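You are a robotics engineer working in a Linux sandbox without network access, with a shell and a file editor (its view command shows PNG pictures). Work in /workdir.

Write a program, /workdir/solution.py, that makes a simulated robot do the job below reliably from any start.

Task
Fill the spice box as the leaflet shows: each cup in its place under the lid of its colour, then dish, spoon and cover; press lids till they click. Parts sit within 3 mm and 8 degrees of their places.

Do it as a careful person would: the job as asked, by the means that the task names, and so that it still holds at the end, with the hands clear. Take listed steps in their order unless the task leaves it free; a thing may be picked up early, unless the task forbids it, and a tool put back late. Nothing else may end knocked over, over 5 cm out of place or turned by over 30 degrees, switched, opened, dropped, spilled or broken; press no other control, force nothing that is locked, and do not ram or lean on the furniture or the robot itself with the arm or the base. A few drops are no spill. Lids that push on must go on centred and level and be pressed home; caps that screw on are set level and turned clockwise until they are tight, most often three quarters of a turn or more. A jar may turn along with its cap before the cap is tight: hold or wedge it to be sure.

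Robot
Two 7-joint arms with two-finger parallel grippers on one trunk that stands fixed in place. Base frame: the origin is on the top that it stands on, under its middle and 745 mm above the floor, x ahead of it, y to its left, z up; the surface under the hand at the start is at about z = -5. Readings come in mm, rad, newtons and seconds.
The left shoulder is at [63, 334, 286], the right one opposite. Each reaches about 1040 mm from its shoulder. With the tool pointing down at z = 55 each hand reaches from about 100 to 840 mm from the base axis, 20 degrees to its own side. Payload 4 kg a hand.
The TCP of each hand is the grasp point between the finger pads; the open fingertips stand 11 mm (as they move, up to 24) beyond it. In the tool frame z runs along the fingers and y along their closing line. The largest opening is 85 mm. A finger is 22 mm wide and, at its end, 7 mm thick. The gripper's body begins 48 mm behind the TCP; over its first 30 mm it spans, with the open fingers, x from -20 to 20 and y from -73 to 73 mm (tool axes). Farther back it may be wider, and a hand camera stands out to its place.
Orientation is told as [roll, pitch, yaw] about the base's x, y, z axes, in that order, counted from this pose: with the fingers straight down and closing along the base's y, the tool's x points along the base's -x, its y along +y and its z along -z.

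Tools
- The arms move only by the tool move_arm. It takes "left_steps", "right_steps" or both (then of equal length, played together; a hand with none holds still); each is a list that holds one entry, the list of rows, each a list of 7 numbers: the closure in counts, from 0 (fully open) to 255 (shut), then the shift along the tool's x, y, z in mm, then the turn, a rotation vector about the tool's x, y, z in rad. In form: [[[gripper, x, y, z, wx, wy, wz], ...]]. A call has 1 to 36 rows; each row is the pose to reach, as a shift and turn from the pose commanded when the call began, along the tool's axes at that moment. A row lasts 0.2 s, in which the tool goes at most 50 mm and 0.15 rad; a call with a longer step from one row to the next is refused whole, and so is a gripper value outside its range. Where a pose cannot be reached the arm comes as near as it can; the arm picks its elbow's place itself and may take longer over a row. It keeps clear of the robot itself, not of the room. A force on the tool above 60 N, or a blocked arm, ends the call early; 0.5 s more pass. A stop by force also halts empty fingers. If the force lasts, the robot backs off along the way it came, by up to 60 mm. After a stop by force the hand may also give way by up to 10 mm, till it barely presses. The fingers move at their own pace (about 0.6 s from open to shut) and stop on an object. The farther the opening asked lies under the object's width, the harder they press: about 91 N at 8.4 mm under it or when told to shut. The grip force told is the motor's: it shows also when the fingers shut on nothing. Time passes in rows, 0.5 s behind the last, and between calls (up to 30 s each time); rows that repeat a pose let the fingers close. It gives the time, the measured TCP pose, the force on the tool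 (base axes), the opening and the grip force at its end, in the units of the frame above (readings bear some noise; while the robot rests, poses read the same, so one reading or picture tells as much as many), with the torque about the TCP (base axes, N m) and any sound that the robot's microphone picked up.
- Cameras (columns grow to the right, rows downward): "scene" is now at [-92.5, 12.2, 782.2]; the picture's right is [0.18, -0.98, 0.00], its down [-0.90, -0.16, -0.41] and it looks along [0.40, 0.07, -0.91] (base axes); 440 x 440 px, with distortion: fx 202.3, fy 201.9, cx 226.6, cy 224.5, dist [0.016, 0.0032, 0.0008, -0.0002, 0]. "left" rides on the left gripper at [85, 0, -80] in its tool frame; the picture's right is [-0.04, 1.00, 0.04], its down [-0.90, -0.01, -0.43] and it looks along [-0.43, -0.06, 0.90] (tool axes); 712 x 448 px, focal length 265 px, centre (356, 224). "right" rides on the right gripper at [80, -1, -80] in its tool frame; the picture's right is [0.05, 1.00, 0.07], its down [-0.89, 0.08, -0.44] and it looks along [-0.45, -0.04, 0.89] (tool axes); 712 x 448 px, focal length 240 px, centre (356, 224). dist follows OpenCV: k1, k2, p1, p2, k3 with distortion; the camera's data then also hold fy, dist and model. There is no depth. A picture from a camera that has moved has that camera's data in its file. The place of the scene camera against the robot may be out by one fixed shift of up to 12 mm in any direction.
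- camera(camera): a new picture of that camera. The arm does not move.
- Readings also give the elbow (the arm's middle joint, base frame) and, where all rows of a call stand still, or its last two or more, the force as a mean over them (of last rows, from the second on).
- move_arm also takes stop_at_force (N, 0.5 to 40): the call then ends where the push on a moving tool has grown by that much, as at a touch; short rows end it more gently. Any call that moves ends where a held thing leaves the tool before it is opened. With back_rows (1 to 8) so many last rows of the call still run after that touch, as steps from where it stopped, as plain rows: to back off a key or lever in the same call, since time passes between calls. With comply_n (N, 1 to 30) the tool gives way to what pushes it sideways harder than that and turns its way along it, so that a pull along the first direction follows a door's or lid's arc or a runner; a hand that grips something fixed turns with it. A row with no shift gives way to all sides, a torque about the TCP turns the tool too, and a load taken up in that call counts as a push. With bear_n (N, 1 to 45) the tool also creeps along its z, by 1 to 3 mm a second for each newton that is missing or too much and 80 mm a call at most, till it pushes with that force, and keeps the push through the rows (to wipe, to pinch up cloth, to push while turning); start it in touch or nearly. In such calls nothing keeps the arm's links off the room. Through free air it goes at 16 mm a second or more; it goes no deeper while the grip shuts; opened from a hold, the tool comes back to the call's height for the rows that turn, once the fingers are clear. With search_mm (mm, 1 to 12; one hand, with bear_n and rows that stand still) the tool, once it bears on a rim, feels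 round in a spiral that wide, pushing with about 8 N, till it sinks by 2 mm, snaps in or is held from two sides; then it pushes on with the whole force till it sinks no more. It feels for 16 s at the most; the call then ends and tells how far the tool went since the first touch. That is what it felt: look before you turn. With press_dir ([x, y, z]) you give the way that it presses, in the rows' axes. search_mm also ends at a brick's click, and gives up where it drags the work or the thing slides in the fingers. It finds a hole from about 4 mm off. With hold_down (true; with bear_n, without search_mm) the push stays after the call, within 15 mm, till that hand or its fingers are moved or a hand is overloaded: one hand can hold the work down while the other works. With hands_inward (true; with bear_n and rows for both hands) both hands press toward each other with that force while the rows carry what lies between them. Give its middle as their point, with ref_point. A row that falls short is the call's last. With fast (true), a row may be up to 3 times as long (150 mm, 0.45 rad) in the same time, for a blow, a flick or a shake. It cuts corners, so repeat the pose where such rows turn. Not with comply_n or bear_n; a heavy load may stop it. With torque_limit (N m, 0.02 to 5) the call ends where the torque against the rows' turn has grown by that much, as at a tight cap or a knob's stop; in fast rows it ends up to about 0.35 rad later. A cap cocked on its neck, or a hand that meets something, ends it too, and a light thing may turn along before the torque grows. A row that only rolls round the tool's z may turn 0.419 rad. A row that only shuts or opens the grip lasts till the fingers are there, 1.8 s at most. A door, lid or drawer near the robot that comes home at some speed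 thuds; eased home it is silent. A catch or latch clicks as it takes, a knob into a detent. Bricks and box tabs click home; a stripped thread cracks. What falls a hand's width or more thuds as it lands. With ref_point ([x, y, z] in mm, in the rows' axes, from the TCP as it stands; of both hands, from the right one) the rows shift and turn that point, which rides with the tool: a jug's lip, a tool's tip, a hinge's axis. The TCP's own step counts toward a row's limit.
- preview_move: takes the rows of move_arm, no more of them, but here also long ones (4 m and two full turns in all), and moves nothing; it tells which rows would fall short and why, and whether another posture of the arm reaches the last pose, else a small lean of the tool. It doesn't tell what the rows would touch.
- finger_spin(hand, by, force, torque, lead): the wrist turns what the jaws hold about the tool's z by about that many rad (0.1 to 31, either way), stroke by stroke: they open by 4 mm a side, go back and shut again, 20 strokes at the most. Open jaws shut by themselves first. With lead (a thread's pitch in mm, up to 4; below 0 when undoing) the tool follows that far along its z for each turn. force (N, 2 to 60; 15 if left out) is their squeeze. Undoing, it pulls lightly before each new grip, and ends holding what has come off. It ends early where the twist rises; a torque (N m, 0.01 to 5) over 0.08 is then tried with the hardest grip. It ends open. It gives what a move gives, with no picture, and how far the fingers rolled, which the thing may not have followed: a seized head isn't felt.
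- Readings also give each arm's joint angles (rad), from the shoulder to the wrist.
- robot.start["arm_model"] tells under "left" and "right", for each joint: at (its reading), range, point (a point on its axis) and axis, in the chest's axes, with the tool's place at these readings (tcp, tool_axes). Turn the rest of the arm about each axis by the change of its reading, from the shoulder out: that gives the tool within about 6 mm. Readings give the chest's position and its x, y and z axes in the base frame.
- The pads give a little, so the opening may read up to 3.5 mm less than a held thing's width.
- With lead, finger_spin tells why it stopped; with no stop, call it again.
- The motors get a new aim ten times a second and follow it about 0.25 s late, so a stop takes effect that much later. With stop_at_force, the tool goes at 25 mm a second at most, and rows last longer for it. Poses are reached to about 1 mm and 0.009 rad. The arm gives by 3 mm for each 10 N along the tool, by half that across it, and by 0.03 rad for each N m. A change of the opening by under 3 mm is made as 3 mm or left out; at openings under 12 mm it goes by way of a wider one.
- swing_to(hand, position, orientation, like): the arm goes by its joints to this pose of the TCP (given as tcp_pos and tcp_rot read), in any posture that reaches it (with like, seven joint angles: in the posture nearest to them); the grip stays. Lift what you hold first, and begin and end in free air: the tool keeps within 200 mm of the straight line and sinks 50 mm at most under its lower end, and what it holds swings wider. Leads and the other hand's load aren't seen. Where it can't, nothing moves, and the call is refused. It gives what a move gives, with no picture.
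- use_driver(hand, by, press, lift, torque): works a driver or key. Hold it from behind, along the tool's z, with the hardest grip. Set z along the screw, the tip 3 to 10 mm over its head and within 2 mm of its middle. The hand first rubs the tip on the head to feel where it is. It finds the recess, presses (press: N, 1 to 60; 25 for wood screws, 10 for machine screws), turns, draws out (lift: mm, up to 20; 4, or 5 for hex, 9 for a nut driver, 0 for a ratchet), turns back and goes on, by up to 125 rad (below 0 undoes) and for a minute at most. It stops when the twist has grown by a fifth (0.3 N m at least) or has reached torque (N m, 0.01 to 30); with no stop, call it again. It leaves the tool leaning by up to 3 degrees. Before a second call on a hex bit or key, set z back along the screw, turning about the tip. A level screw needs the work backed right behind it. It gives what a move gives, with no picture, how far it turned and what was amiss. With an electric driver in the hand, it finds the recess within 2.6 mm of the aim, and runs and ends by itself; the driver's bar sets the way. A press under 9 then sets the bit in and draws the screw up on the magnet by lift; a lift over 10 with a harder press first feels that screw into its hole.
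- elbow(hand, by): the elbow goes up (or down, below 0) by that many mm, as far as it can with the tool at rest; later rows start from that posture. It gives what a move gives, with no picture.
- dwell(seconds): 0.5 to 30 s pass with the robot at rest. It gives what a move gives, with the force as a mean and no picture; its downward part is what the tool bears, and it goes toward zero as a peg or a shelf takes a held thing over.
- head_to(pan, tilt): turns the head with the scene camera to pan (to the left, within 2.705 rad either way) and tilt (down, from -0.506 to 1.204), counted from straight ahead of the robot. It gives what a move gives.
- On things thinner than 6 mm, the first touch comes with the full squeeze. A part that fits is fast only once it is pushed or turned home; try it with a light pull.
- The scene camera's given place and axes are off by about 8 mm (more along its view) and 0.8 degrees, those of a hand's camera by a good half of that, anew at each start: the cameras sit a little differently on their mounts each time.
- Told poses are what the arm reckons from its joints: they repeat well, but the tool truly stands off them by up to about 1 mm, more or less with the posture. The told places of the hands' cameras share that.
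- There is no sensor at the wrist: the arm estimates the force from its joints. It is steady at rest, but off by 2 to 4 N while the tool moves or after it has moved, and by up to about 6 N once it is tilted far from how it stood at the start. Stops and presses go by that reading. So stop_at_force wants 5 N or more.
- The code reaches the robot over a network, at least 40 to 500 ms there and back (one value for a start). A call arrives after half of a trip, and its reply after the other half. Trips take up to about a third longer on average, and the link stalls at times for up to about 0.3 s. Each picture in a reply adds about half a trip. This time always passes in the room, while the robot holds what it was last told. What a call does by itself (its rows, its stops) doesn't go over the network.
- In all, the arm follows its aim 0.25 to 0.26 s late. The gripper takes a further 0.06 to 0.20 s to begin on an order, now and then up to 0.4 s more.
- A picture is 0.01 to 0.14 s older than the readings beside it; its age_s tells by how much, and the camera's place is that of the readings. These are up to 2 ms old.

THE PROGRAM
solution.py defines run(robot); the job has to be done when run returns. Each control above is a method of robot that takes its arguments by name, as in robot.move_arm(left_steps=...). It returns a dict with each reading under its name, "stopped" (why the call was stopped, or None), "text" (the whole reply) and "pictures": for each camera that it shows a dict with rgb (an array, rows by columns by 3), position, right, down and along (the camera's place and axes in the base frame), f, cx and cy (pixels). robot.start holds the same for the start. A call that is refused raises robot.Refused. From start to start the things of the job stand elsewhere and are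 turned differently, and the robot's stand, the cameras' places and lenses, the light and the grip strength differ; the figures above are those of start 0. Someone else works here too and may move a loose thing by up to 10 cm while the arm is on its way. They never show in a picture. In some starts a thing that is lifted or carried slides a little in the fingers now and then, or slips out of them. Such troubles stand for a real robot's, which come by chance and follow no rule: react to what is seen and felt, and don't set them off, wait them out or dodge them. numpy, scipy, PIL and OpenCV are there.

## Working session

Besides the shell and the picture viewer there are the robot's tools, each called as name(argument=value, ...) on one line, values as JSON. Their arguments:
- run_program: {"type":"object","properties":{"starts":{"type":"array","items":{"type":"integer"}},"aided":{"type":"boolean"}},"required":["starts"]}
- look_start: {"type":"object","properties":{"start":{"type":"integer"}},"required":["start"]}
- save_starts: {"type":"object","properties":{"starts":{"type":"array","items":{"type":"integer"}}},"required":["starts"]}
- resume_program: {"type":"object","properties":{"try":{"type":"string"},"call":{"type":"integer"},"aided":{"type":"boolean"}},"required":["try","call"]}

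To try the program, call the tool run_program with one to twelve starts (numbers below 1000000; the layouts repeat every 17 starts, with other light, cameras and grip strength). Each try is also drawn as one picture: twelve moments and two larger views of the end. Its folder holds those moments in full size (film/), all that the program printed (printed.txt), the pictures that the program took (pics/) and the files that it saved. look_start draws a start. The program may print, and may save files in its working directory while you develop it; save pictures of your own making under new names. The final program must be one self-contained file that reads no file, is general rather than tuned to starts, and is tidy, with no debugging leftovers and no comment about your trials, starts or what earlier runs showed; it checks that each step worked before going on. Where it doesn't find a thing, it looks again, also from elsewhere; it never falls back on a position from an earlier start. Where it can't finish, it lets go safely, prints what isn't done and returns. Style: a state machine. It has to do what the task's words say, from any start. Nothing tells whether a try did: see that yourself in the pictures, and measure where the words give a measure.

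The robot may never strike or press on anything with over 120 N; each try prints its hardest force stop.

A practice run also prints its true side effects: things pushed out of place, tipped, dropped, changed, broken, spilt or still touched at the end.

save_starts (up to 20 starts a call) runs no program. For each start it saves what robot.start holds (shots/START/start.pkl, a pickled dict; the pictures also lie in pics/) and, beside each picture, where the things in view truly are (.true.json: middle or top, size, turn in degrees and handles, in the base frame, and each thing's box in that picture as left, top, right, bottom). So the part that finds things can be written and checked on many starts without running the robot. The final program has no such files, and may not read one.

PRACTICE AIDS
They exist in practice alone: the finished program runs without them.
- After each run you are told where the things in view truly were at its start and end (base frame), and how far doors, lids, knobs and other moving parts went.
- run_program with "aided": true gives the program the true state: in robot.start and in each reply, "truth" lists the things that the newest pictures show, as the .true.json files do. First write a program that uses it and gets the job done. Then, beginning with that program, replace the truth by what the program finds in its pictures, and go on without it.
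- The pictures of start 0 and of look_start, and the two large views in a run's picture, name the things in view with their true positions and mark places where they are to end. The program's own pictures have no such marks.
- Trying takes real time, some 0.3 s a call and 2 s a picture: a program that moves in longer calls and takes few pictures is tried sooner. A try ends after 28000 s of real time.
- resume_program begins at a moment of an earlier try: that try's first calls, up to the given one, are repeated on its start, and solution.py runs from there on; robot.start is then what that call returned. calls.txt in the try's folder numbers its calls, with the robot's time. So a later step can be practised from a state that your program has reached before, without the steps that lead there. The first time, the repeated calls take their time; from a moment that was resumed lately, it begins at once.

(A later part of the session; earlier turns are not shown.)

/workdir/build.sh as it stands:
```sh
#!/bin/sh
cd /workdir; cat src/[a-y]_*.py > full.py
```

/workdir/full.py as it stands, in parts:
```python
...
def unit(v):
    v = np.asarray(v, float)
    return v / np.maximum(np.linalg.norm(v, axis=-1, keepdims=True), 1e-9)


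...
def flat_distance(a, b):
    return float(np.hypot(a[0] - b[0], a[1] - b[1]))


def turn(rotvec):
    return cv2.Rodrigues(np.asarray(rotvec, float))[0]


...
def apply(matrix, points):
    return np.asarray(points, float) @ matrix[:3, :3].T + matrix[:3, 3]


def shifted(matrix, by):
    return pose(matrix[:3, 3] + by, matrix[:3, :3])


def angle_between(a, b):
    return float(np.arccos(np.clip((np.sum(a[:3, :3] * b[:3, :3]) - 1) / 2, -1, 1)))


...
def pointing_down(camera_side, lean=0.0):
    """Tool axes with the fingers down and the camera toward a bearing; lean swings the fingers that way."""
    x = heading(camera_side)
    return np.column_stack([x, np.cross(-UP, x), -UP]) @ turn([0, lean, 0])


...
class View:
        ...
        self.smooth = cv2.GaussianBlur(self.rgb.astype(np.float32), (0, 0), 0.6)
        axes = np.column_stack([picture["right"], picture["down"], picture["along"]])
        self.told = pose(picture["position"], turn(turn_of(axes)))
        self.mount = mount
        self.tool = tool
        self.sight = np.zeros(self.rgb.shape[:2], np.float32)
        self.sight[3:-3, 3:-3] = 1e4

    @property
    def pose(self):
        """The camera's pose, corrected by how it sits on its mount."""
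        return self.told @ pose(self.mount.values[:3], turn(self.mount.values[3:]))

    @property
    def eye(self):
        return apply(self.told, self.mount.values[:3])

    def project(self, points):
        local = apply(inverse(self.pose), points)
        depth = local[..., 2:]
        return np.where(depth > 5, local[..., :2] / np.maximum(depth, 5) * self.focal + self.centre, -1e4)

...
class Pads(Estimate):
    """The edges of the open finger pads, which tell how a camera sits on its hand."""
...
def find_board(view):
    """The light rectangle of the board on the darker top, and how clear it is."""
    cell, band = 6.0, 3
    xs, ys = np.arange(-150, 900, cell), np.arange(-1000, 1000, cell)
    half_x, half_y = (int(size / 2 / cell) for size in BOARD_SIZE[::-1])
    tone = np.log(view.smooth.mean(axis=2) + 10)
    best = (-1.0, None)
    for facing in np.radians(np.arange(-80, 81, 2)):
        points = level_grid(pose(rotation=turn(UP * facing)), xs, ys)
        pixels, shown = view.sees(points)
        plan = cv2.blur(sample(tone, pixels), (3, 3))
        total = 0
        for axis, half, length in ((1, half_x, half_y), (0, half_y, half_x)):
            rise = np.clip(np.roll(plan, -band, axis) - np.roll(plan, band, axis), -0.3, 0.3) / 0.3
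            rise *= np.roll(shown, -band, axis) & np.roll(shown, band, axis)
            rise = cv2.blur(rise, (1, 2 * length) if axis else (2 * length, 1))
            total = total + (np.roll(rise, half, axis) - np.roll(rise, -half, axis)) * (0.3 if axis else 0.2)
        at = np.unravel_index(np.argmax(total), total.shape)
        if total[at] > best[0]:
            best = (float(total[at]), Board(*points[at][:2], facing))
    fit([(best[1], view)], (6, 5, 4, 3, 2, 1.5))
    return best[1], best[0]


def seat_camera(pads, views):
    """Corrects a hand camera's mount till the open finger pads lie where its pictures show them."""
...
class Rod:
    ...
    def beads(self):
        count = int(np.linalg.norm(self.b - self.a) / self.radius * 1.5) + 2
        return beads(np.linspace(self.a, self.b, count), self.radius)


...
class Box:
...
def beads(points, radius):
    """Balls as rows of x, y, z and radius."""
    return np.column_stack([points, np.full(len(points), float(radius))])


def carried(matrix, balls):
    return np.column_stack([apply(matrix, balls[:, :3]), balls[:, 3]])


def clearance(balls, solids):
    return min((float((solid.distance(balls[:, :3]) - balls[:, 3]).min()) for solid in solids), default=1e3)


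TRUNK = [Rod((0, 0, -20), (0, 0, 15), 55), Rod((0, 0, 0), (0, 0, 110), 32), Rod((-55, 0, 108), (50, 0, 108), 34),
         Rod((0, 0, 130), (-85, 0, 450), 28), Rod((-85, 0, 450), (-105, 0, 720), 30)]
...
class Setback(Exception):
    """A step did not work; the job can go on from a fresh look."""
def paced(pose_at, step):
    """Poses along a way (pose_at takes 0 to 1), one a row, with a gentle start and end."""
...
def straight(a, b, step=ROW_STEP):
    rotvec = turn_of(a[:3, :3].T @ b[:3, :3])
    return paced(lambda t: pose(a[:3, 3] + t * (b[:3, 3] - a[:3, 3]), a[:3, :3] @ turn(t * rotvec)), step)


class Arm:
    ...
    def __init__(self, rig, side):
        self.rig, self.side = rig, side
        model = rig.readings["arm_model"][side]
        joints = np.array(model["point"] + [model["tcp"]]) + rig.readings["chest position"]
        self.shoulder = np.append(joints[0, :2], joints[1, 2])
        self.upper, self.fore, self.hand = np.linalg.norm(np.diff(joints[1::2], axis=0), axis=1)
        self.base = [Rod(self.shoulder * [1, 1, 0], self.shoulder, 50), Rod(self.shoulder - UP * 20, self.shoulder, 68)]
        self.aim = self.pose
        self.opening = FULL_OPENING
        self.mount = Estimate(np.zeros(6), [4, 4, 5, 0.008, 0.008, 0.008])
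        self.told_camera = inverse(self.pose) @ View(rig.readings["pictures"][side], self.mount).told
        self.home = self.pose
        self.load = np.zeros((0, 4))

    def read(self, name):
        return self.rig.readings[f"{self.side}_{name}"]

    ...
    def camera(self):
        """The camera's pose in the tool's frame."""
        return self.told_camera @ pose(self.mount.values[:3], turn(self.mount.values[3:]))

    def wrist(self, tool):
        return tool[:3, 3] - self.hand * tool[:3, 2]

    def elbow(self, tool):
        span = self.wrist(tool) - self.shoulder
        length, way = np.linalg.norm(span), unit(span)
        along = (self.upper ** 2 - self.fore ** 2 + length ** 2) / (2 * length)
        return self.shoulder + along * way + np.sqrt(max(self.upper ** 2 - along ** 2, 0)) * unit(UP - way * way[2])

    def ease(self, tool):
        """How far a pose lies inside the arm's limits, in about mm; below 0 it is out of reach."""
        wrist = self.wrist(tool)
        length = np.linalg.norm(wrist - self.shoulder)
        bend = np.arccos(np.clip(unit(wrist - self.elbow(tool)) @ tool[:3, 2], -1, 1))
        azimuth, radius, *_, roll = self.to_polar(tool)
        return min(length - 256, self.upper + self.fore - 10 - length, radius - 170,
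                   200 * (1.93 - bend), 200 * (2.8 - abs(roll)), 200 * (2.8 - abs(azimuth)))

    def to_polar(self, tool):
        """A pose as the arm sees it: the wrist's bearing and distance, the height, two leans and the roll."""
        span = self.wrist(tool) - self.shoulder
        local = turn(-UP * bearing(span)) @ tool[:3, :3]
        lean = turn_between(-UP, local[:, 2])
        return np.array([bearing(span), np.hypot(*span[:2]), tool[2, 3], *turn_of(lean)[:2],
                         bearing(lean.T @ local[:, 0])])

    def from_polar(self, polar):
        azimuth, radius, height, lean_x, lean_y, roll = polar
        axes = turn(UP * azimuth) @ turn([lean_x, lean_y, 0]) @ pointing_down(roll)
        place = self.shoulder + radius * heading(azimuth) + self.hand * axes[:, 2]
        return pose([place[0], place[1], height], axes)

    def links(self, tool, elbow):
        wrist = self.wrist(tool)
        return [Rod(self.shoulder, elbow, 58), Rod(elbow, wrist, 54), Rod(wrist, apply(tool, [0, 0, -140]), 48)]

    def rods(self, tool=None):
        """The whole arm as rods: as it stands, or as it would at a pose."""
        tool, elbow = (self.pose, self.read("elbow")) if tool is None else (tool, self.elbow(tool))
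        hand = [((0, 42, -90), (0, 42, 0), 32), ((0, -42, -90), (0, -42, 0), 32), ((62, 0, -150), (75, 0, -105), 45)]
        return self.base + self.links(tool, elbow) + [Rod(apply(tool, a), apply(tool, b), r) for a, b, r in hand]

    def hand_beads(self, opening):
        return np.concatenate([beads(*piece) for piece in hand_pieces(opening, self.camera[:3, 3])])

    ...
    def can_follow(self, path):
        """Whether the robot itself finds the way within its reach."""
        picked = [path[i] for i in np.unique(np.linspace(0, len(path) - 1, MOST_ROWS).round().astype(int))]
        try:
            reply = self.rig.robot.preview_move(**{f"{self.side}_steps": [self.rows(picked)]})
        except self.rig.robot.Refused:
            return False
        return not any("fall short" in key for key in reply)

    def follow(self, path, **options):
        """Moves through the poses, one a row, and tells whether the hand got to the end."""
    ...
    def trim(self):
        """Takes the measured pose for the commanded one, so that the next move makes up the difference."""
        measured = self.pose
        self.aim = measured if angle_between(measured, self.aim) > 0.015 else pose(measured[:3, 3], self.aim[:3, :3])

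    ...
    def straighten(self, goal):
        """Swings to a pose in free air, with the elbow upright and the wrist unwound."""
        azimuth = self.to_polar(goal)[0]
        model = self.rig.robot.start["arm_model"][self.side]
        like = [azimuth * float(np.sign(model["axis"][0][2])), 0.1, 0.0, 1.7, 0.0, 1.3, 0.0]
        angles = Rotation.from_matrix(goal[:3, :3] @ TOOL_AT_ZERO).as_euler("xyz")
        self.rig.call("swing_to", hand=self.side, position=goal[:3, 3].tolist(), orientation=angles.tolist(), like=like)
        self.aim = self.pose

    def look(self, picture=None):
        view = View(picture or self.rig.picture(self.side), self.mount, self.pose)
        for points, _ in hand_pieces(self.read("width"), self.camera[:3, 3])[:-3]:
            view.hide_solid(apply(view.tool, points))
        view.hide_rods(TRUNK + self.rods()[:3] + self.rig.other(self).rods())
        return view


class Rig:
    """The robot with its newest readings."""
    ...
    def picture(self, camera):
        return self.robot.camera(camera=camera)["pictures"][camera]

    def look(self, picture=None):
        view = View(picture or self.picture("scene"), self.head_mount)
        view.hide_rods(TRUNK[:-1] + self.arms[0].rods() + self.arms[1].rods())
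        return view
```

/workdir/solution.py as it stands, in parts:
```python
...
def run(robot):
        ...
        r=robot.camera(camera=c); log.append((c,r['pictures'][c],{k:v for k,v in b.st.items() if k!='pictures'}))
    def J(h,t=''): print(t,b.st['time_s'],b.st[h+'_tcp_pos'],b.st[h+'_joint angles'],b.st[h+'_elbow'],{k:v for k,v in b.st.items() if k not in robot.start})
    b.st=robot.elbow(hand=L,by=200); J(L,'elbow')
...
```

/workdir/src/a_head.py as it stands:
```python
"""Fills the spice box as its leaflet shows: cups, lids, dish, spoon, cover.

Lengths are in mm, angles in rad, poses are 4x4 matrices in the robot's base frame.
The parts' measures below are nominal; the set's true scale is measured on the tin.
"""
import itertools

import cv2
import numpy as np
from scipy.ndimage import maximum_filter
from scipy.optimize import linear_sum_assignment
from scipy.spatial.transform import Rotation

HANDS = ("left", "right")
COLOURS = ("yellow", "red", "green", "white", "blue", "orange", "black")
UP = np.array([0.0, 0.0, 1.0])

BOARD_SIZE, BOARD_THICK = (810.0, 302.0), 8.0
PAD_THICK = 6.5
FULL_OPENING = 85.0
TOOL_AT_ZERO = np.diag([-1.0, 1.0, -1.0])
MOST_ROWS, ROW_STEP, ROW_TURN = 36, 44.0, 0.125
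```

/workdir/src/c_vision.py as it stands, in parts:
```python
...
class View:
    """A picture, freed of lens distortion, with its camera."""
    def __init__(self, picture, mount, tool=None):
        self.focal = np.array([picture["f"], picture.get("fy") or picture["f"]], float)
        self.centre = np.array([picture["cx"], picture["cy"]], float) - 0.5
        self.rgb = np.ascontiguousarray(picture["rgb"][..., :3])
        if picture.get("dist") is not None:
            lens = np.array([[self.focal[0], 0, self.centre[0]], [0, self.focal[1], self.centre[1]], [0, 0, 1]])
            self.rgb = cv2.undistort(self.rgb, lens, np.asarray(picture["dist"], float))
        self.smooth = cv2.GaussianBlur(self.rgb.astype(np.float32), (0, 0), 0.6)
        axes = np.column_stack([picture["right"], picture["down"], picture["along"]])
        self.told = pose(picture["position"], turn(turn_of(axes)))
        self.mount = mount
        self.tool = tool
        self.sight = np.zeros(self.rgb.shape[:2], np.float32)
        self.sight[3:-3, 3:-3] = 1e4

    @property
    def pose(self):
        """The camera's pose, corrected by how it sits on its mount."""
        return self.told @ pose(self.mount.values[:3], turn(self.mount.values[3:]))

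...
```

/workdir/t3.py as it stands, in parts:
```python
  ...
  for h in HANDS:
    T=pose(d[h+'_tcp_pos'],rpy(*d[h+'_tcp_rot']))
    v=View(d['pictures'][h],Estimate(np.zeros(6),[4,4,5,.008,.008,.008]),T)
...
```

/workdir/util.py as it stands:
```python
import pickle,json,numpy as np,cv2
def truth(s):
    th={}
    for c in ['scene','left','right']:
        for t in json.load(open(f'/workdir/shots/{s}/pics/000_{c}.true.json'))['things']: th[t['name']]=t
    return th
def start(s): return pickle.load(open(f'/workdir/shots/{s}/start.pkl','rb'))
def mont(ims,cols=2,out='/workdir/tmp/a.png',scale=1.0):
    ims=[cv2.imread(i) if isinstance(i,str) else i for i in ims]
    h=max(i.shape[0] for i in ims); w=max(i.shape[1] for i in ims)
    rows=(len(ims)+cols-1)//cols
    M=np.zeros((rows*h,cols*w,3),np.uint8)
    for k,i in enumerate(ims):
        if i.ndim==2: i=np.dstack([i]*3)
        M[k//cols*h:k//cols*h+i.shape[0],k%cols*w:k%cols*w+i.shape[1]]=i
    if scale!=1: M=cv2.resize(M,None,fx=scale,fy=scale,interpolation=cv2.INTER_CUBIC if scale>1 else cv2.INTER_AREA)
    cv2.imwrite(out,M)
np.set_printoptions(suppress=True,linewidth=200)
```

View /workdir/tmp/a.png

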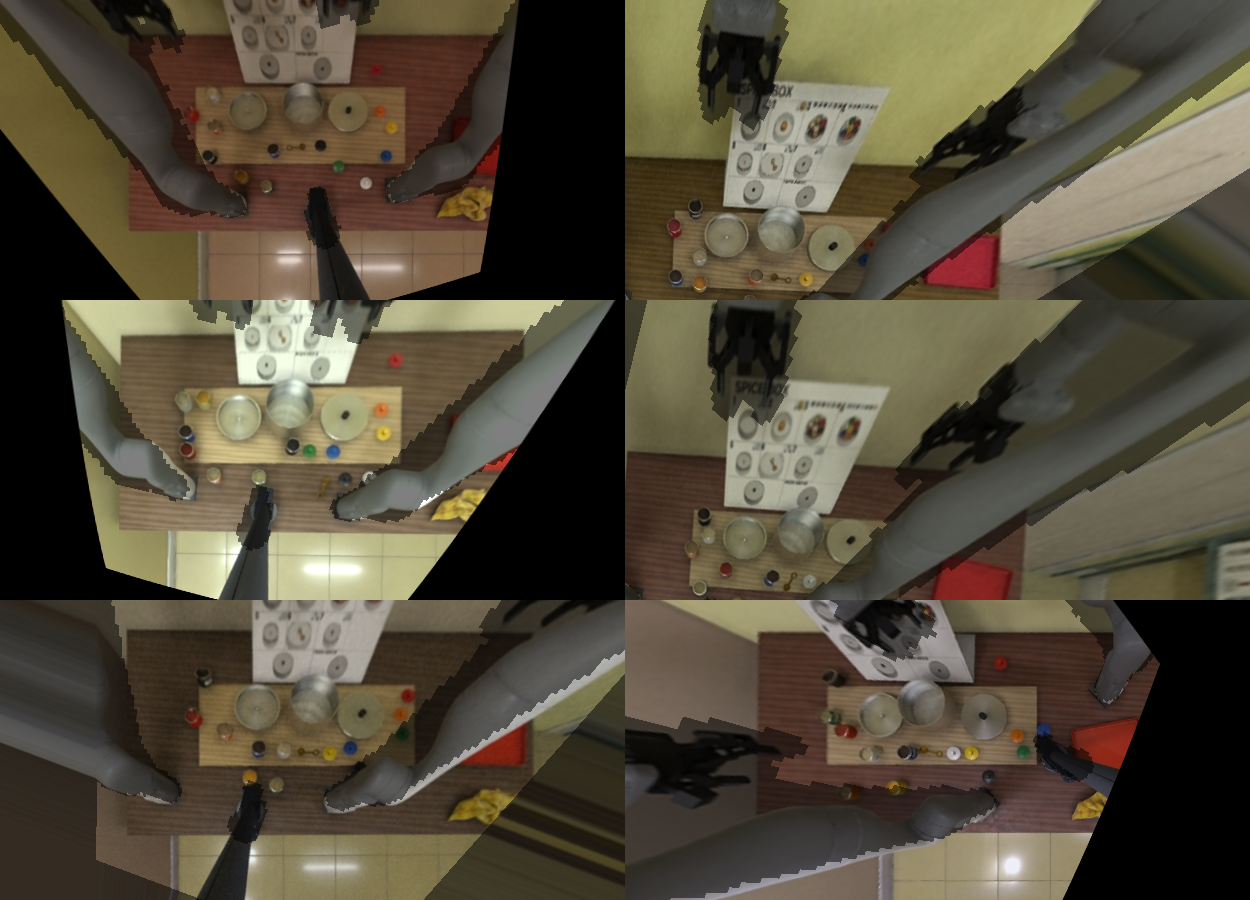

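```bash
cd /workdir && python - <<'E'
s=open('src/c_vision.py').read()
s=s.replace("""        if picture.get("dist") is not None:
""","""        valid = np.full(self.rgb.shape[:2], 255, np.uint8)
        if picture.get("dist") is not None:
""")
s=s.replace("""            self.rgb = cv2.undistort(self.rgb, lens, np.asarray(picture["dist"], float))
""","""            self.rgb, valid = (cv2.undistort(x, lens, np.asarray(picture["dist"], float)) for x in (self.rgb, valid))
""")
s=s.replace("""        self.sight = np.zeros(self.rgb.shape[:2], np.float32)
        self.sight[3:-3, 3:-3] = 1e4
""","""        self.sight = np.float32(1e4) * (cv2.erode(valid, np.ones((7, 7)), borderValue=0) == 255)
""")
open('src/c_vision.py','w').write(s)
s=open('src/e_find.py').read()
s=s.replace("""        at = np.unravel""","""        total *= np.linalg.norm(points, axis=2) < 750
        at = np.unravel""")
open('src/e_find.py','w').write(s)
s=open('src/g_arm.py').read()
s=s.replace("Rod(self.shoulder, elbow, 58)","Rod(self.shoulder, elbow, 66)")
open('src/g_arm.py','w').write(s)
E
cat > src/i_pilot.py <<'E'


# ---------------------------------------------------------------- getting about

class Pilot:
    """Plans and makes the arms' moves through free air. One arm works while the other waits at its home."""

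    def __init__(self, rig, bench):
        self.rig, self.bench = rig, bench

    def solids(self, arm, skip=(), other_at_home=True):
        other = self.rig.other(arm)
        return self.bench.solids(skip) + TRUNK + arm.base + other.rods(other.home if other_at_home else None)

    @staticmethod
    def body(arm, tool, hand):
        """Balls that cover the arm at a pose, from half way up its upper link to the given balls of the hand."""
        upper, fore, wrist = (rod.beads() for rod in arm.links(tool, arm.elbow(tool)))
        return np.concatenate([upper[len(upper) // 2:], fore, wrist, carried(tool, hand)])

    def margin(self, arm, tools, hand, solids):
        return clearance(np.concatenate([self.body(arm, tool, hand) for tool in tools]), solids)

    def route(self, arm, goal):
        """A clear way to a pose: straight if it is near, else up, round the arm's base and down; or None."""
        hand, solids = np.concatenate([arm.hand_beads(arm.opening), arm.load]), self.solids(arm, other_at_home=False)
        step = CARRY_STEP if len(arm.load) else ROW_STEP
        ends = [arm.aim, goal]
        needed = min(8.0, self.margin(arm, ends, hand, solids) - 0.5)
        if np.linalg.norm(goal[:3, 3] - arm.aim[:3, 3]) < 80 and angle_between(*ends) < 0.3:
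            path = straight(*ends, step / 2)
            if self.margin(arm, path, hand, solids) >= needed:
                return path
        lifts = [max(0.0, self.bench.ceiling - carried(tool, hand)[:, 2].min()) for tool in ends]
        for higher, outward in ((0, 0), (60, 0), (40, 120), (40, -120), (160, 0), (160, 150), (160, -150)):
            first, last = (shifted(tool, UP * lift) for tool, lift in zip(ends, lifts))
            a, b, bulge = arm.to_polar(first), arm.to_polar(last), np.array([0, outward, higher, 0, 0, 0])
            across = paced(lambda t: arm.from_polar(a + t * (b - a) + np.sin(np.pi * t) * bulge), step)
            least_ease = min(0.0, arm.ease(first), arm.ease(last)) - 3
            if min(map(arm.ease, across)) >= least_ease and self.margin(arm, across, hand, solids) >= needed:
                return straight(arm.aim, first, step)[:-1] + across[:-1] + straight(last, goal, step)
        return None

    def travel(self, arm, goal, then=()):
        """Goes to a pose if there is a way to it and on through the poses in then; tells whether there was."""
        other = self.rig.other(arm)
        if goal is not arm.home and not self.park(other):
            raise Setback(f"the {other.side} arm finds no way home")
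        path = self.route(arm, goal)
        if path is None or not arm.can_follow(path + [p for a, b in zip([goal, *then], then) for p in straight(a, b)]):
            return False
        if not arm.follow(path + [goal]):
            raise Setback(f"the {arm.side} arm was stopped on its way: {self.rig.readings['stopped']}")
        arm.trim()
        return True

    def park(self, arm):
        return np.linalg.norm(arm.pose[:3, 3] - arm.home[:3, 3]) < 15 or self.travel(arm, arm.home)

    def choose_home(self, arm):
        """A folded pose that is clear of the room and leaves the board to the other arm."""
        solids, hand = self.bench.solids() + TRUNK, arm.hand_beads(FULL_OPENING)
        middle = self.bench.board.frame[:3, 3]

        def worth(tool):
            return (4 * min(self.margin(arm, [tool], hand, solids), 60) + min(flat_distance(tool[:3, 3], middle), 520)
                    + min(flat_distance(tool[:3, 3], self.rig.other(arm).shoulder), 880)
                    - 40 * abs(arm.to_polar(tool)[0]))

        arm.home = max((arm.from_polar([azimuth, 290, HOME_HEIGHT, 0, 0, 0]) for azimuth in np.arange(-1.6, 1.7, 0.1)),
                       key=worth)

    def unwind(self, arm):
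        """Brings an arm from any posture into the one that the plans reckon with, where there is room for that."""
        solids, hand = self.solids(arm, other_at_home=False), arm.hand_beads(FULL_OPENING)
        now = arm.to_polar(arm.aim)

        def worth(spot):
            tools = [arm.from_polar([*spot, HOME_HEIGHT, 0, 0, roll]) for roll in (0, now[5] / 2, now[5])]
            return min(self.margin(arm, tools, hand, solids[:-10] + solids[-8:]), 160) - 60 * abs(spot[0] - now[0])

        spots = sorted(itertools.product(now[0] + np.arange(-1.0, 1.1, 0.2), (330, 400)), key=worth, reverse=True)
        for spot in spots[:6]:
            goal = arm.from_polar([*spot, HOME_HEIGHT, 0, 0, 0])
            above = shifted(arm.aim, UP * max(0.0, HOME_HEIGHT - arm.aim[2, 3]))
            path = straight(arm.aim, above) + straight(above, pose(goal[:3, 3], arm.aim[:3, :3]))
            if arm.can_follow(path) and arm.follow(path):
                try:
                    return arm.straighten(goal)
                except self.rig.robot.Refused:
                    continue
        raise Setback(f"the {arm.side} arm cannot be unwound")

    def vantages(self, arm, target, distance, direction=-UP, roll=None):
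        """Reachable poses from which a hand's camera looks at a point, each with its cost."""
        gaze, now = arm.camera[:3, :3] @ unit([0, -0.18, 1]), arm.to_polar(arm.aim)[5] if roll is None else roll
        for side, lean in itertools.product(np.arange(0, 2 * np.pi, np.pi / 12), (0, 0.3, -0.3, 0.6)):
            axes = pointing_down(side, lean)
            tool = pose(target - axes @ (distance * gaze + arm.camera[:3, 3]), axes)
            ease = arm.ease(tool)
            if ease > 5:
                askew = np.arccos(np.clip(axes @ gaze @ direction, -1, 1))
                yield askew + abs(lean) + 0.15 * abs(arm.to_polar(tool)[5] - now) + 3 / ease, tool

    def look_at(self, target, distance, direction=-UP, arms=None, roll=None):
        """A hand's view of a point, or None if neither hand gets one."""
        options = [(cost + flat_distance(target, arm.shoulder) / 600, arm, tool) for arm in arms or self.rig.arms
                   for cost, tool in self.vantages(arm, target, distance, direction, roll)]
        for _, arm, tool in sorted(options, key=lambda option: option[0]):
            if self.margin(arm, [tool], arm.hand_beads(FULL_OPENING), self.solids(arm)) > 15:
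                arm.opening = FULL_OPENING
                if self.travel(arm, tool):
                    return arm.look()
        return None
E
cat >> src/a_head.py <<'E'
CARRY_STEP = 36.0
HOME_HEIGHT = 330.0
E
cat > dev_log.py <<'E'


import pickle as _pk, time as _time, traceback as _tb
class _Logged:
    def __init__(s, robot):
        s._r = robot; s.start = robot.start; s.Refused = robot.Refused; s.log = [('start', {}, s._slim(robot.start))]; s.truth = {}; s._t(robot.start)
    def _slim(s, r):
        r = dict(r)
        if r.get('pictures'): r['pictures'] = {c: {**p, 'rgb': cv2.imencode('.png', p['rgb'])[1]} for c, p in r['pictures'].items()}
        return r
    def _t(s, r):
        for t in r.get('truth') or []: s.truth[t['name']] = t
    def __getattr__(s, n):
        f = getattr(s._r, n)
        def g(**kw):
            try: r = f(**kw)
            except s.Refused as e:
                s.log.append((n, kw, {'refused': str(e)})); print('REFUSED', n, str(e)[:200]); raise
            s.log.append((n, kw, s._slim(r))); s._t(r); return r
        return g
_run = run
def run(robot):
    global ROBOT
    ROBOT = r = _Logged(robot)
    try: _run(r)
    except Exception: print(_tb.format_exc()[-1500:])
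    finally: _pk.dump(r.log, open('log.pkl', 'wb'))
E
cat > exp1.py <<'E'


class Bench:
    def __init__(self, board):
        self.board = board
        self.ceiling = 130

    def solids(self, skip=()):
        frame, far = self.board.frame, 3000
        return [Box(frame, (-far, -far, -far), (far, far, 90)), Box(frame, (350, -far, -far), (far, far, far)),
                Box(frame, (-far, 670, -far), (far, far, far)), Box(frame, (-far, -far, -far), (far, -900, far)),
                Box(frame @ pose((165, 0, 0), turn([0, -0.96, 0])), (0, -280, -300), (335, 320, 0))]


def run(robot):
    rig = Rig(robot)
    for arm in rig.arms:
        seat_camera(Pads(arm.read("width")), [View(robot.start["pictures"][arm.side], arm.mount, arm.pose)])
    board, q = find_board(rig.look(robot.start["pictures"]["scene"]))
    bench = Bench(board); pilot = Pilot(rig, bench)
    for arm in rig.arms:
        pilot.choose_home(arm)
    for arm in rig.arms:
        pilot.unwind(arm)
        if not pilot.park(arm): print('no park')
    rig.look()
    out = []
    for x, y in ((-200, 370), (80, 400), (30, 130), (-210, 110), (30, -110), (-210, -130), (-190, -380), (120, -370)):
        v = pilot.look_at(apply(board.frame, (x, y, 0)), 330)
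        out.append(v and rig.arms[[a.mount for a in rig.arms].index(v.mount)].side[0])
    v = pilot.look_at(apply(board.frame, (290, -30, 160)), 290, board.frame[:3, :3] @ [0.75, 0, -0.66])
    out.append(v and rig.arms[[a.mount for a in rig.arms].index(v.mount)].side[0])
    for arm in rig.arms:
        pilot.park(arm)
    print(out, rig.readings['time_s'], [np.round(a.read('joint angles'), 1).tolist() for a in rig.arms])
    robot.head_to(pan=0, tilt=-0.5); rig.picture('scene')
E
sh build.sh; cat full.py exp1.py dev_log.py > solution.py; python -c "import solution"
```

```text
(no output)
```

run_program(starts=[3,16], aided=true)

```text
start 3: the program ran to its end; ended at 72 s after 44 calls; force stops 0; side effects: none; picture: runs/012_start3/film.png
truly, at the start (base frame, mm): spice tin middle [406.0, -255.0, 42.0], turned -66.0 degrees; yellow turmeric cup middle [180.0, 12.0, 23.0], turned -49.0 degrees; red chilli cup middle [383.0, 145.0, 23.0], turned -144.0 degrees; green coriander cup middle [139.0, -190.0, 16.0], turned 101.0 degrees; white ginger cup middle [287.0, 29.0, 23.0], turned 37.0 degrees; blue mustard cup middle [190.0, 109.0, 23.0], turned 70.0 degrees; orange cumin cup middle [242.0, -198.0, 23.0], turned 116.0 degrees; black pepper cup middle [470.0, 77.0, 23.0], turned -69.0 degrees; inner dish middle [388.0, -60.0, 14.0], turned -48.0 degrees; brass spice spoon middle [258.0, -304.0, 10.0], turned 89.0 degrees; yellow cup lid middle [270.0, -401.0, 16.0], turned -29.0 degrees; red cup lid middle [519.0, -695.0, 15.0], turned 57.0 degrees; blue cup lid middle [382.0, -623.0, 16.0], turned 67.0 degrees; orange cup lid middle [448.0, -636.0, 16.0], turned 11.0 degrees; black cup lid middle [147.0, -665.0, 8.0],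 turned 5.0 degrees; spice tin cover middle [408.0, -479.0, 21.0], turned -88.0 degrees
truly, at the end (base frame, mm): spice tin middle [406.0, -255.0, 42.0], turned -66.0 degrees; red chilli cup middle [383.0, 145.0, 23.0], turned -144.0 degrees; green coriander cup middle [139.0, -190.0, 16.0], turned 101.0 degrees; white ginger cup middle [287.0, 29.0, 23.0], turned 37.0 degrees; orange cumin cup middle [242.0, -198.0, 23.0], turned 116.0 degrees; black pepper cup middle [470.0, 77.0, 23.0], turned -69.0 degrees; inner dish middle [388.0, -60.0, 14.0], turned -48.0 degrees; brass spice spoon middle [258.0, -304.0, 10.0], turned 89.0 degrees; yellow cup lid middle [270.0, -401.0, 16.0], turned -29.0 degrees; red cup lid middle [519.0, -695.0, 15.0], turned 57.0 degrees; green cup lid middle [177.0, -429.0, 8.0], turned 4.0 degrees; white cup lid middle [139.0, -561.0, 8.0], turned 47.0 degrees; blue cup lid middle [382.0, -623.0, 16.0], turned 67.0 degrees; orange cup lid middle [448.0, -636.0, 16.0], turned 11.0 degrees; black cup lid middle [147.0, -665.0, 8.0], turned 5.0 degrees; spice tin cover middle [408.0, -479.0, 21.0], turned -88.0 degrees
['r', 'r', 'r', 'r', 'r', 'r', 'r', 'r', 'r'] 69.5 [[0.3, -0.1, 0.4, 1.8, 0.0, 1.4, -0.0], [-0.8, -0.1, 0.7, 1.8, 0.1, 1.4, -0.1]]

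start 16: the program ran to its end; ended at 79 s after 47 calls; force stops 0; side effects: none; picture: runs/012_start16/film.png
truly, at the start (base frame, mm): spice tin middle [462.0, 220.0, 37.0], turned -44.0 degrees; yellow turmeric cup middle [330.0, 529.0, 10.0], turned 114.0 degrees; red chilli cup middle [619.0, 521.0, 18.0], turned 160.0 degrees; green coriander cup middle [700.0, 531.0, 18.0], turned -41.0 degrees; white ginger cup middle [488.0, 513.0, 18.0], turned -78.0 degrees; blue mustard cup middle [398.0, 403.0, 18.0], turned -39.0 degrees; orange cumin cup middle [441.0, 676.0, 10.0], turned 137.0 degrees; black pepper cup middle [802.0, 421.0, 15.0], turned 145.0 degrees; inner dish middle [577.0, 383.0, 9.0], turned 85.0 degrees; brass spice spoon middle [346.0, 339.0, 6.0], turned 33.0 degrees; yellow cup lid middle [236.0, 227.0, 11.0], turned 129.0 degrees; red cup lid middle [424.0, -95.0, 3.0], turned -70.0 degrees; green cup lid middle [103.0, 75.0, 11.0], turned 83.0 degrees; white cup lid middle [283.0, 278.0, 11.0], turned 71.0 degrees; blue cup lid middle [114.0, -42.0, 3.0], turned 151.0 degrees; orange cup lid middle [165.0, 50.0, 11.0], turned -45.0 degrees
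truly, at the end (base frame, mm): spice tin middle [462.0, 220.0, 37.0], turned -44.0 degrees; black pepper cup middle [802.0, 421.0, 15.0], turned 145.0 degrees; yellow cup lid middle [236.0, 227.0, 11.0], turned 129.0 degrees; red cup lid middle [424.0, -95.0, 3.0], turned -70.0 degrees; green cup lid middle [103.0, 75.0, 11.0], turned 83.0 degrees; white cup lid middle [283.0, 278.0, 11.0], turned 71.0 degrees; blue cup lid middle [114.0, -42.0, 3.0], turned 151.0 degrees; orange cup lid middle [165.0, 50.0, 11.0], turned -45.0 degrees; black cup lid middle [126.0, 241.0, 3.0], turned 177.0 degrees; spice tin cover middle [306.0, 95.0, 16.0], turned -170.0 degrees
['l', 'l', 'l', 'l', 'l', 'l', 'l', 'r', 'l'] 76.9 [[-0.7, -0.1, 0.9, 1.8, 0.1, 1.4, -0.1], [0.8, -0.1, 0.2, 1.8, 0.0, 1.4, -0.0]]
```

```bash
cd /workdir && cat >> util.py <<'E'
def log(run):
    L=pickle.load(open(f'/workdir/runs/{run}/log.pkl','rb'))
    for n,kw,r in L:
        for p in (r.get('pictures') or {}).values(): p['rgb']=cv2.imdecode(p['rgb'],-1)
    return L
E
python - <<'E'
from util import *
for run in ('012_start3','012_start16'):
  L=log(run); ims=[]
  for n,kw,r in L:
    if n=='camera': ims.append(list(r['pictures'].values())[0]['rgb'][...,::-1])
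    elif n=='preview_move': 
        if len(r)>5 or 'short' in r['text'] and run=='012_start3': print('pv',r['text'][:100].replace('\n',' '))
    else:
        h='left' if 'left_steps' in kw or kw.get('hand')=='left' else 'right'
        print(n,h,r['time_s'],np.round(r[h+'_tcp_pos']),np.round(r[h+'_joint angles'],2),np.round(r[h+'_elbow']))
mont(ims[:10],3,scale=0.7)
E
```

```text
start right 0.0 [ 483. -587.  283.] [-0.22  0.49  0.53  1.35 -0.25  1.37 -2.39] [ 254. -381.  656.]
move_arm left 3.2 [360.  66. 330.] [ 0.67  0.22 -0.06  1.54  0.01  1.38  2.41] [134. 279. 697.]
swing_to left 10.8 [361.  66. 330.] [ 0.78  0.22  0.08  1.53 -0.02  1.39  0.03] [129. 269. 696.]
move_arm left 13.9 [347. 359. 330.] [ 0.33 -0.06  0.41  1.84  0.02  1.36 -0.02] [ 40. 343. 706.]
move_arm right 16.3 [ 342. -501.  330.] [-0.04  0.04  0.54  1.75 -0.02  1.36 -2.56] [  81. -337.  706.]
swing_to right 24.4 [ 343. -501.  330.] [-0.51  0.05  0.04  1.73  0.    1.35  0.  ] [  77. -345.  706.]
move_arm right 27.7 [  51. -620.  330.] [-1.   -0.06  0.57  1.84  0.03  1.36 -0.03] [  43. -315.  706.]
pv right hand would fall short: row 31, 32 (row 31: the arm would meet the robot's body; short by 8.0 m
move_arm right 34.1 [251.  23. 248.] [ 0.59  0.35 -0.66  1.71  0.24  1.15 -0.35] [ 181. -258.  683.]
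move_arm right 35.8 [113.  84. 237.] [ 0.9   0.44 -0.78  1.68  0.33  1.16 -0.45] [ 173. -199.  669.]
move_arm right 39.1 [392. 150. 235.] [ 0.73  0.77 -0.54  1.04  0.37  1.41 -0.4 ] [ 281. -142.  590.]
move_arm right 42.2 [ 377. -124.  233.] [ 0.14  0.3  -0.55  1.81  0.17  1.08 -0.22] [ 179. -320.  689.]
move_arm right 46.0 [  93. -143.  225.] [ 1.   -0.03 -0.73  2.22  0.24  1.14 -2.37] [  57. -348.  706.]
move_arm right 50.7 [ 411. -382.  233.] [-0.01  0.2   0.17  1.9  -0.04  1.06 -2.16] [ 143. -337.  698.]
move_arm right 53.3 [ 223. -382.  226.] [ 0.13 -0.07  0.08  2.26  0.22  1.18 -2.51] [  33. -339.  706.]
move_arm right 56.9 [ 215. -674.  233.] [-0.63  0.27  0.66  1.84 -0.19  1.09 -2.05] [ 151. -404.  690.]
move_arm right 60.3 [ 528. -628.  234.] [-0.35  0.65  0.42  1.2  -0.27  1.34 -2.12] [ 300. -425.  618.]
move_arm right 63.8 [ 616. -295.  350.] [ 0.16  0.4   0.31  1.26 -0.31  1.26 -2.45] [ 226. -308.  672.]
move_arm right 69.5 [  52. -620.  329.] [-0.84 -0.08  0.71  1.84  0.05  1.36 -0.06] [  36. -314.  706.]
head_to right 71.6 [  52. -620.  329.] [-0.84 -0.08  0.71  1.84  0.05  1.36 -0.06] [  37. -314.  706.]
start right 0.0 [452.  86. 288.] [ 0.82  0.66  0.02  0.98 -0.01  1.5   2.34] [ 239. -145.  619.]
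move_arm left 3.0 [351. 484. 330.] [-0.09  0.04  0.42  1.74 -0.02  1.36 -2.62] [ 80. 338. 706.]
swing_to left 11.4 [352. 484. 330.] [-0.36  0.05  0.13  1.74 -0.    1.36  0.01] [ 79. 343. 706.]
move_arm left 14.7 [ 51. 620. 329.] [-0.89 -0.08  0.67  1.85  0.04  1.35 -0.05] [ 37. 313. 706.]
move_arm right 17.1 [270.  10. 330.] [ 0.95  0.22 -0.08  1.54  0.02  1.38  2.11] [ 117. -259.  697.]
swing_to right 24.0 [271.  10. 330.] [ 1.08  0.22  0.09  1.54 -0.02  1.39  0.03] [ 108. -252.  697.]
move_arm right 26.4 [ 299. -167.  330.] [ 0.85 -0.05  0.24  1.83  0.01  1.35 -0.01] [  51. -349.  706.]
move_arm left 31.1 [521. 688. 239.] [-0.44  0.51  0.32  1.47 -0.17  0.89 -0.  ] [245. 423. 652.]
move_arm left 34.2 [744. 530. 239.] [-0.16  0.84  0.26  0.85 -0.14  1.18 -0.19] [369. 384. 567.]
move_arm left 37.3 [523. 366. 238.] [ 0.12  0.25  0.2   1.86  0.01  0.74 -0.21] [164. 323. 693.]
move_arm left 40.2 [391. 552. 235.] [-0.29  0.29  0.4   1.77 -0.13  1.1  -0.05] [177. 371. 688.]
move_arm left 43.7 [428. 181. 236.] [ 0.35  0.28 -0.04  1.76  0.01  1.09 -0.13] [172. 295. 690.]
move_arm left 46.8 [239. 350. 235.] [ 0.07 -0.24  0.15  2.3   0.04  1.07 -0.2 ] [-37. 342. 695.]
move_arm left 51.1 [ 47. 100. 235.] [ 0.8  -0.11 -0.73  2.18 -0.08  1.04 -0.18] [ 30. 371. 704.]
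move_arm left 57.2 [182. 584. 316.] [-0.45 -0.08  0.63  1.9   0.05  1.32 -0.11] [ 29. 322. 705.]
move_arm left 59.0 [ 53. 619. 329.] [-0.59 -0.11  0.93  1.85  0.09  1.36 -0.1 ] [ 22. 314. 705.]
move_arm right 61.1 [270. -77. 258.] [ 0.96  0.1   0.1   1.92 -0.01  1.12 -0.08] [  90. -297.  704.]
move_arm right 63.4 [ 299. -166.  331.] [ 0.82 -0.05  0.21  1.83  0.01  1.36 -0.  ] [  50. -348.  706.]
move_arm left 70.5 [578. 156. 342.] [ 0.5   0.38  0.41  1.34 -0.35  1.22 -2.4 ] [202. 259. 675.]
move_arm left 76.9 [ 52. 620. 329.] [-0.66 -0.1   0.87  1.85  0.08  1.36 -0.09] [ 27. 314. 705.]
head_to right 79.0 [ 299. -166.  331.] [ 0.82 -0.05  0.21  1.83  0.01  1.36 -0.01] [  50. -348.  706.]
```

View /workdir/tmp/a.png

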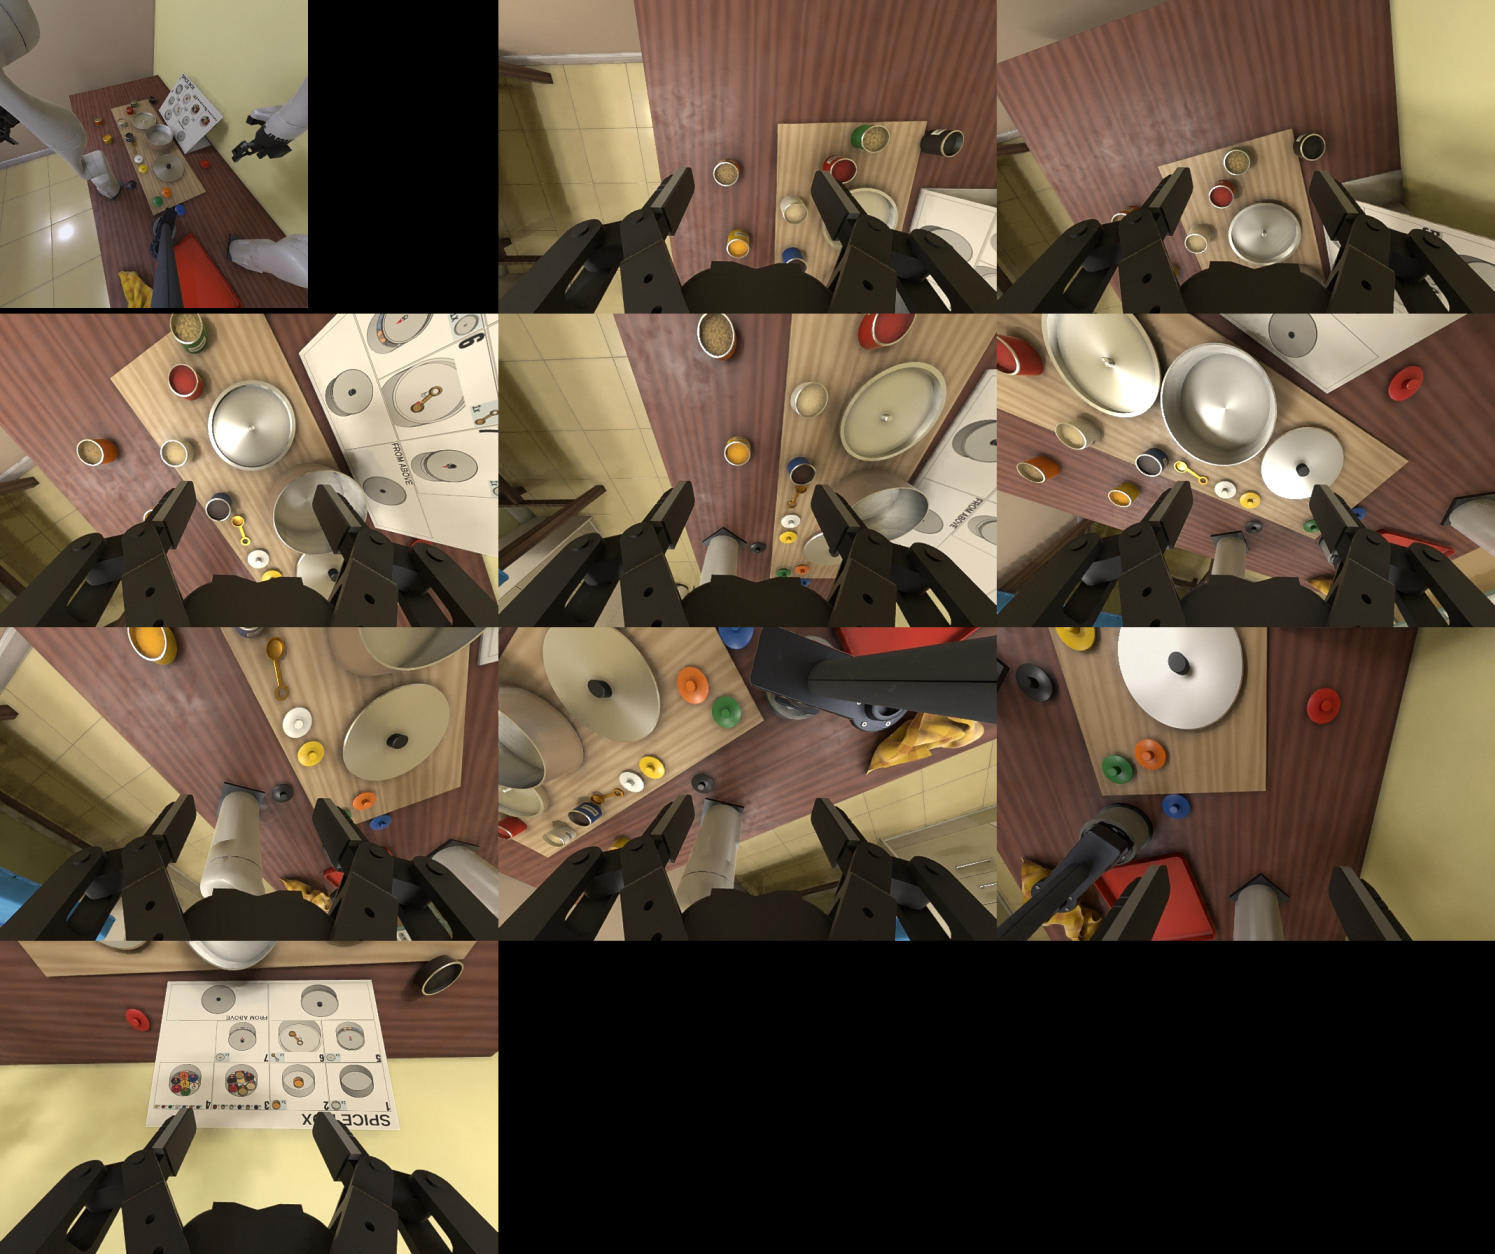

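```bash
cd /workdir && python - <<'E'
s=open('src/i_pilot.py').read()
s=s.replace(s[s.index("    def unwind("):s.index("    def vantages(")],"")
s=s.replace("""            across = paced(""","""            a[5] += 2 * np.pi * np.round((arm.winding - a[5]) / (2 * np.pi))
            across = paced(""")
s=s.replace("""            least_ease = min(0.0, arm.ease(first), arm.ease(last)) - 3
            if min(map(arm.ease, across)) >= least_ease and""","""            least_slack = min(0.0, arm.slack(first), arm.slack(last)) - 3
            if min(map(arm.slack, across)) >= least_slack and""")
open('src/i_pilot.py','w').write(s)
s=open('src/g_arm.py').read()
s=s.replace(s[s.index("    def ease("):s.index("    def to_polar(")],'''    def slack(self, tool):
        """How far a pose lies inside the arm's reach, in about mm."""
        wrist = self.wrist(tool)
        length = np.linalg.norm(wrist - self.shoulder)
        bend = np.arccos(np.clip(unit(wrist - self.elbow(tool)) @ tool[:3, 2], -1, 1))
        return min(length - 256, self.upper + self.fore - 10 - length, flat_distance(wrist, self.shoulder) - 170,
                   200 * (1.93 - bend))

    def ease(self, tool):
        """The slack, with that of the first and the last joint; below 0 the pose is not to be used."""
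        azimuth, *_, roll = self.to_polar(tool)
        return min(self.slack(tool), 200 * (2.7 - abs(roll)), 200 * (2.8 - abs(azimuth)))

''')
s=s.replace('''    def wrist(self''','''    @property
    def winding(self):
        """How far the last joint has rolled the hand, counted like the roll of to_polar."""
        return self.read("joint angles")[6] * self.senses[1]

    def wrist(self''')
s=s.replace("""        self.aim = self.pose
        self.opening""","""        self.senses = np.sign([model["axis"][0][2], -np.dot(model["axis"][6], self.pose[:3, 2])])
        self.aim = self.pose
        self.opening""")
s=s.replace("""        azimuth = self.to_polar(goal)[0]
        model = self.rig.robot.start["arm_model"][self.side]
        like = [azimuth * float(np.sign(model["axis"][0][2])), 0.1,""","""        like = [float(self.to_polar(goal)[0] * self.senses[0]), 0.1,""")
open('src/g_arm.py','w').write(s)
s=open('exp1.py').read()
s=s.replace("        pilot.unwind(arm)\n","")
s=s.replace(s[s.index("    out = []"):s.index("    for arm in rig.arms:\n        pilot.park(arm)")],'''    out = []
    def note(v): out.append(v and rig.arms[[a.mount for a in rig.arms].index(v.mount)].side[0])
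    spots = [apply(board.frame, (x, y, 0)) for x, y in ((80, 380), (-200, 360), (-210, 110), (-210, -130), (-190, -370), (120, -360))]
    for arm in rig.arms:
        for spot in spots:
            if flat_distance(spot, arm.shoulder) < flat_distance(spot, rig.other(arm).shoulder):
                note(pilot.look_at(spot, 330, arms=[arm]))
        for roll, y in ((-1.3, 90), (1.3, -90)):
            note(pilot.look_at(apply(board.frame, (20, y, 30)), 300, arms=[arm], roll=roll))
    note(pilot.look_at(apply(board.frame, (290, -30, 160)), 290, board.frame[:3, :3] @ [0.75, 0, -0.66]))
''')
s=s.replace("""    for arm in rig.arms:
        pilot.park(arm)
    print(out, rig.readings['time_s'], [np.round(a.read('joint angles'), 1).tolist() for a in rig.arms])""","""    print(out, rig.readings['time_s'])""")
s=s.replace("robot.head_to(pan=0, tilt=-0.5); rig.picture('scene')","""robot.head_to(pan=0, tilt=-0.5); rig.picture('scene'); rig.picture('left'); rig.picture('right')""")
open('exp1.py','w').write(s)
E
sh build.sh; cat full.py exp1.py dev_log.py > solution.py; python -c "import solution"
```

```text
(no output)
```

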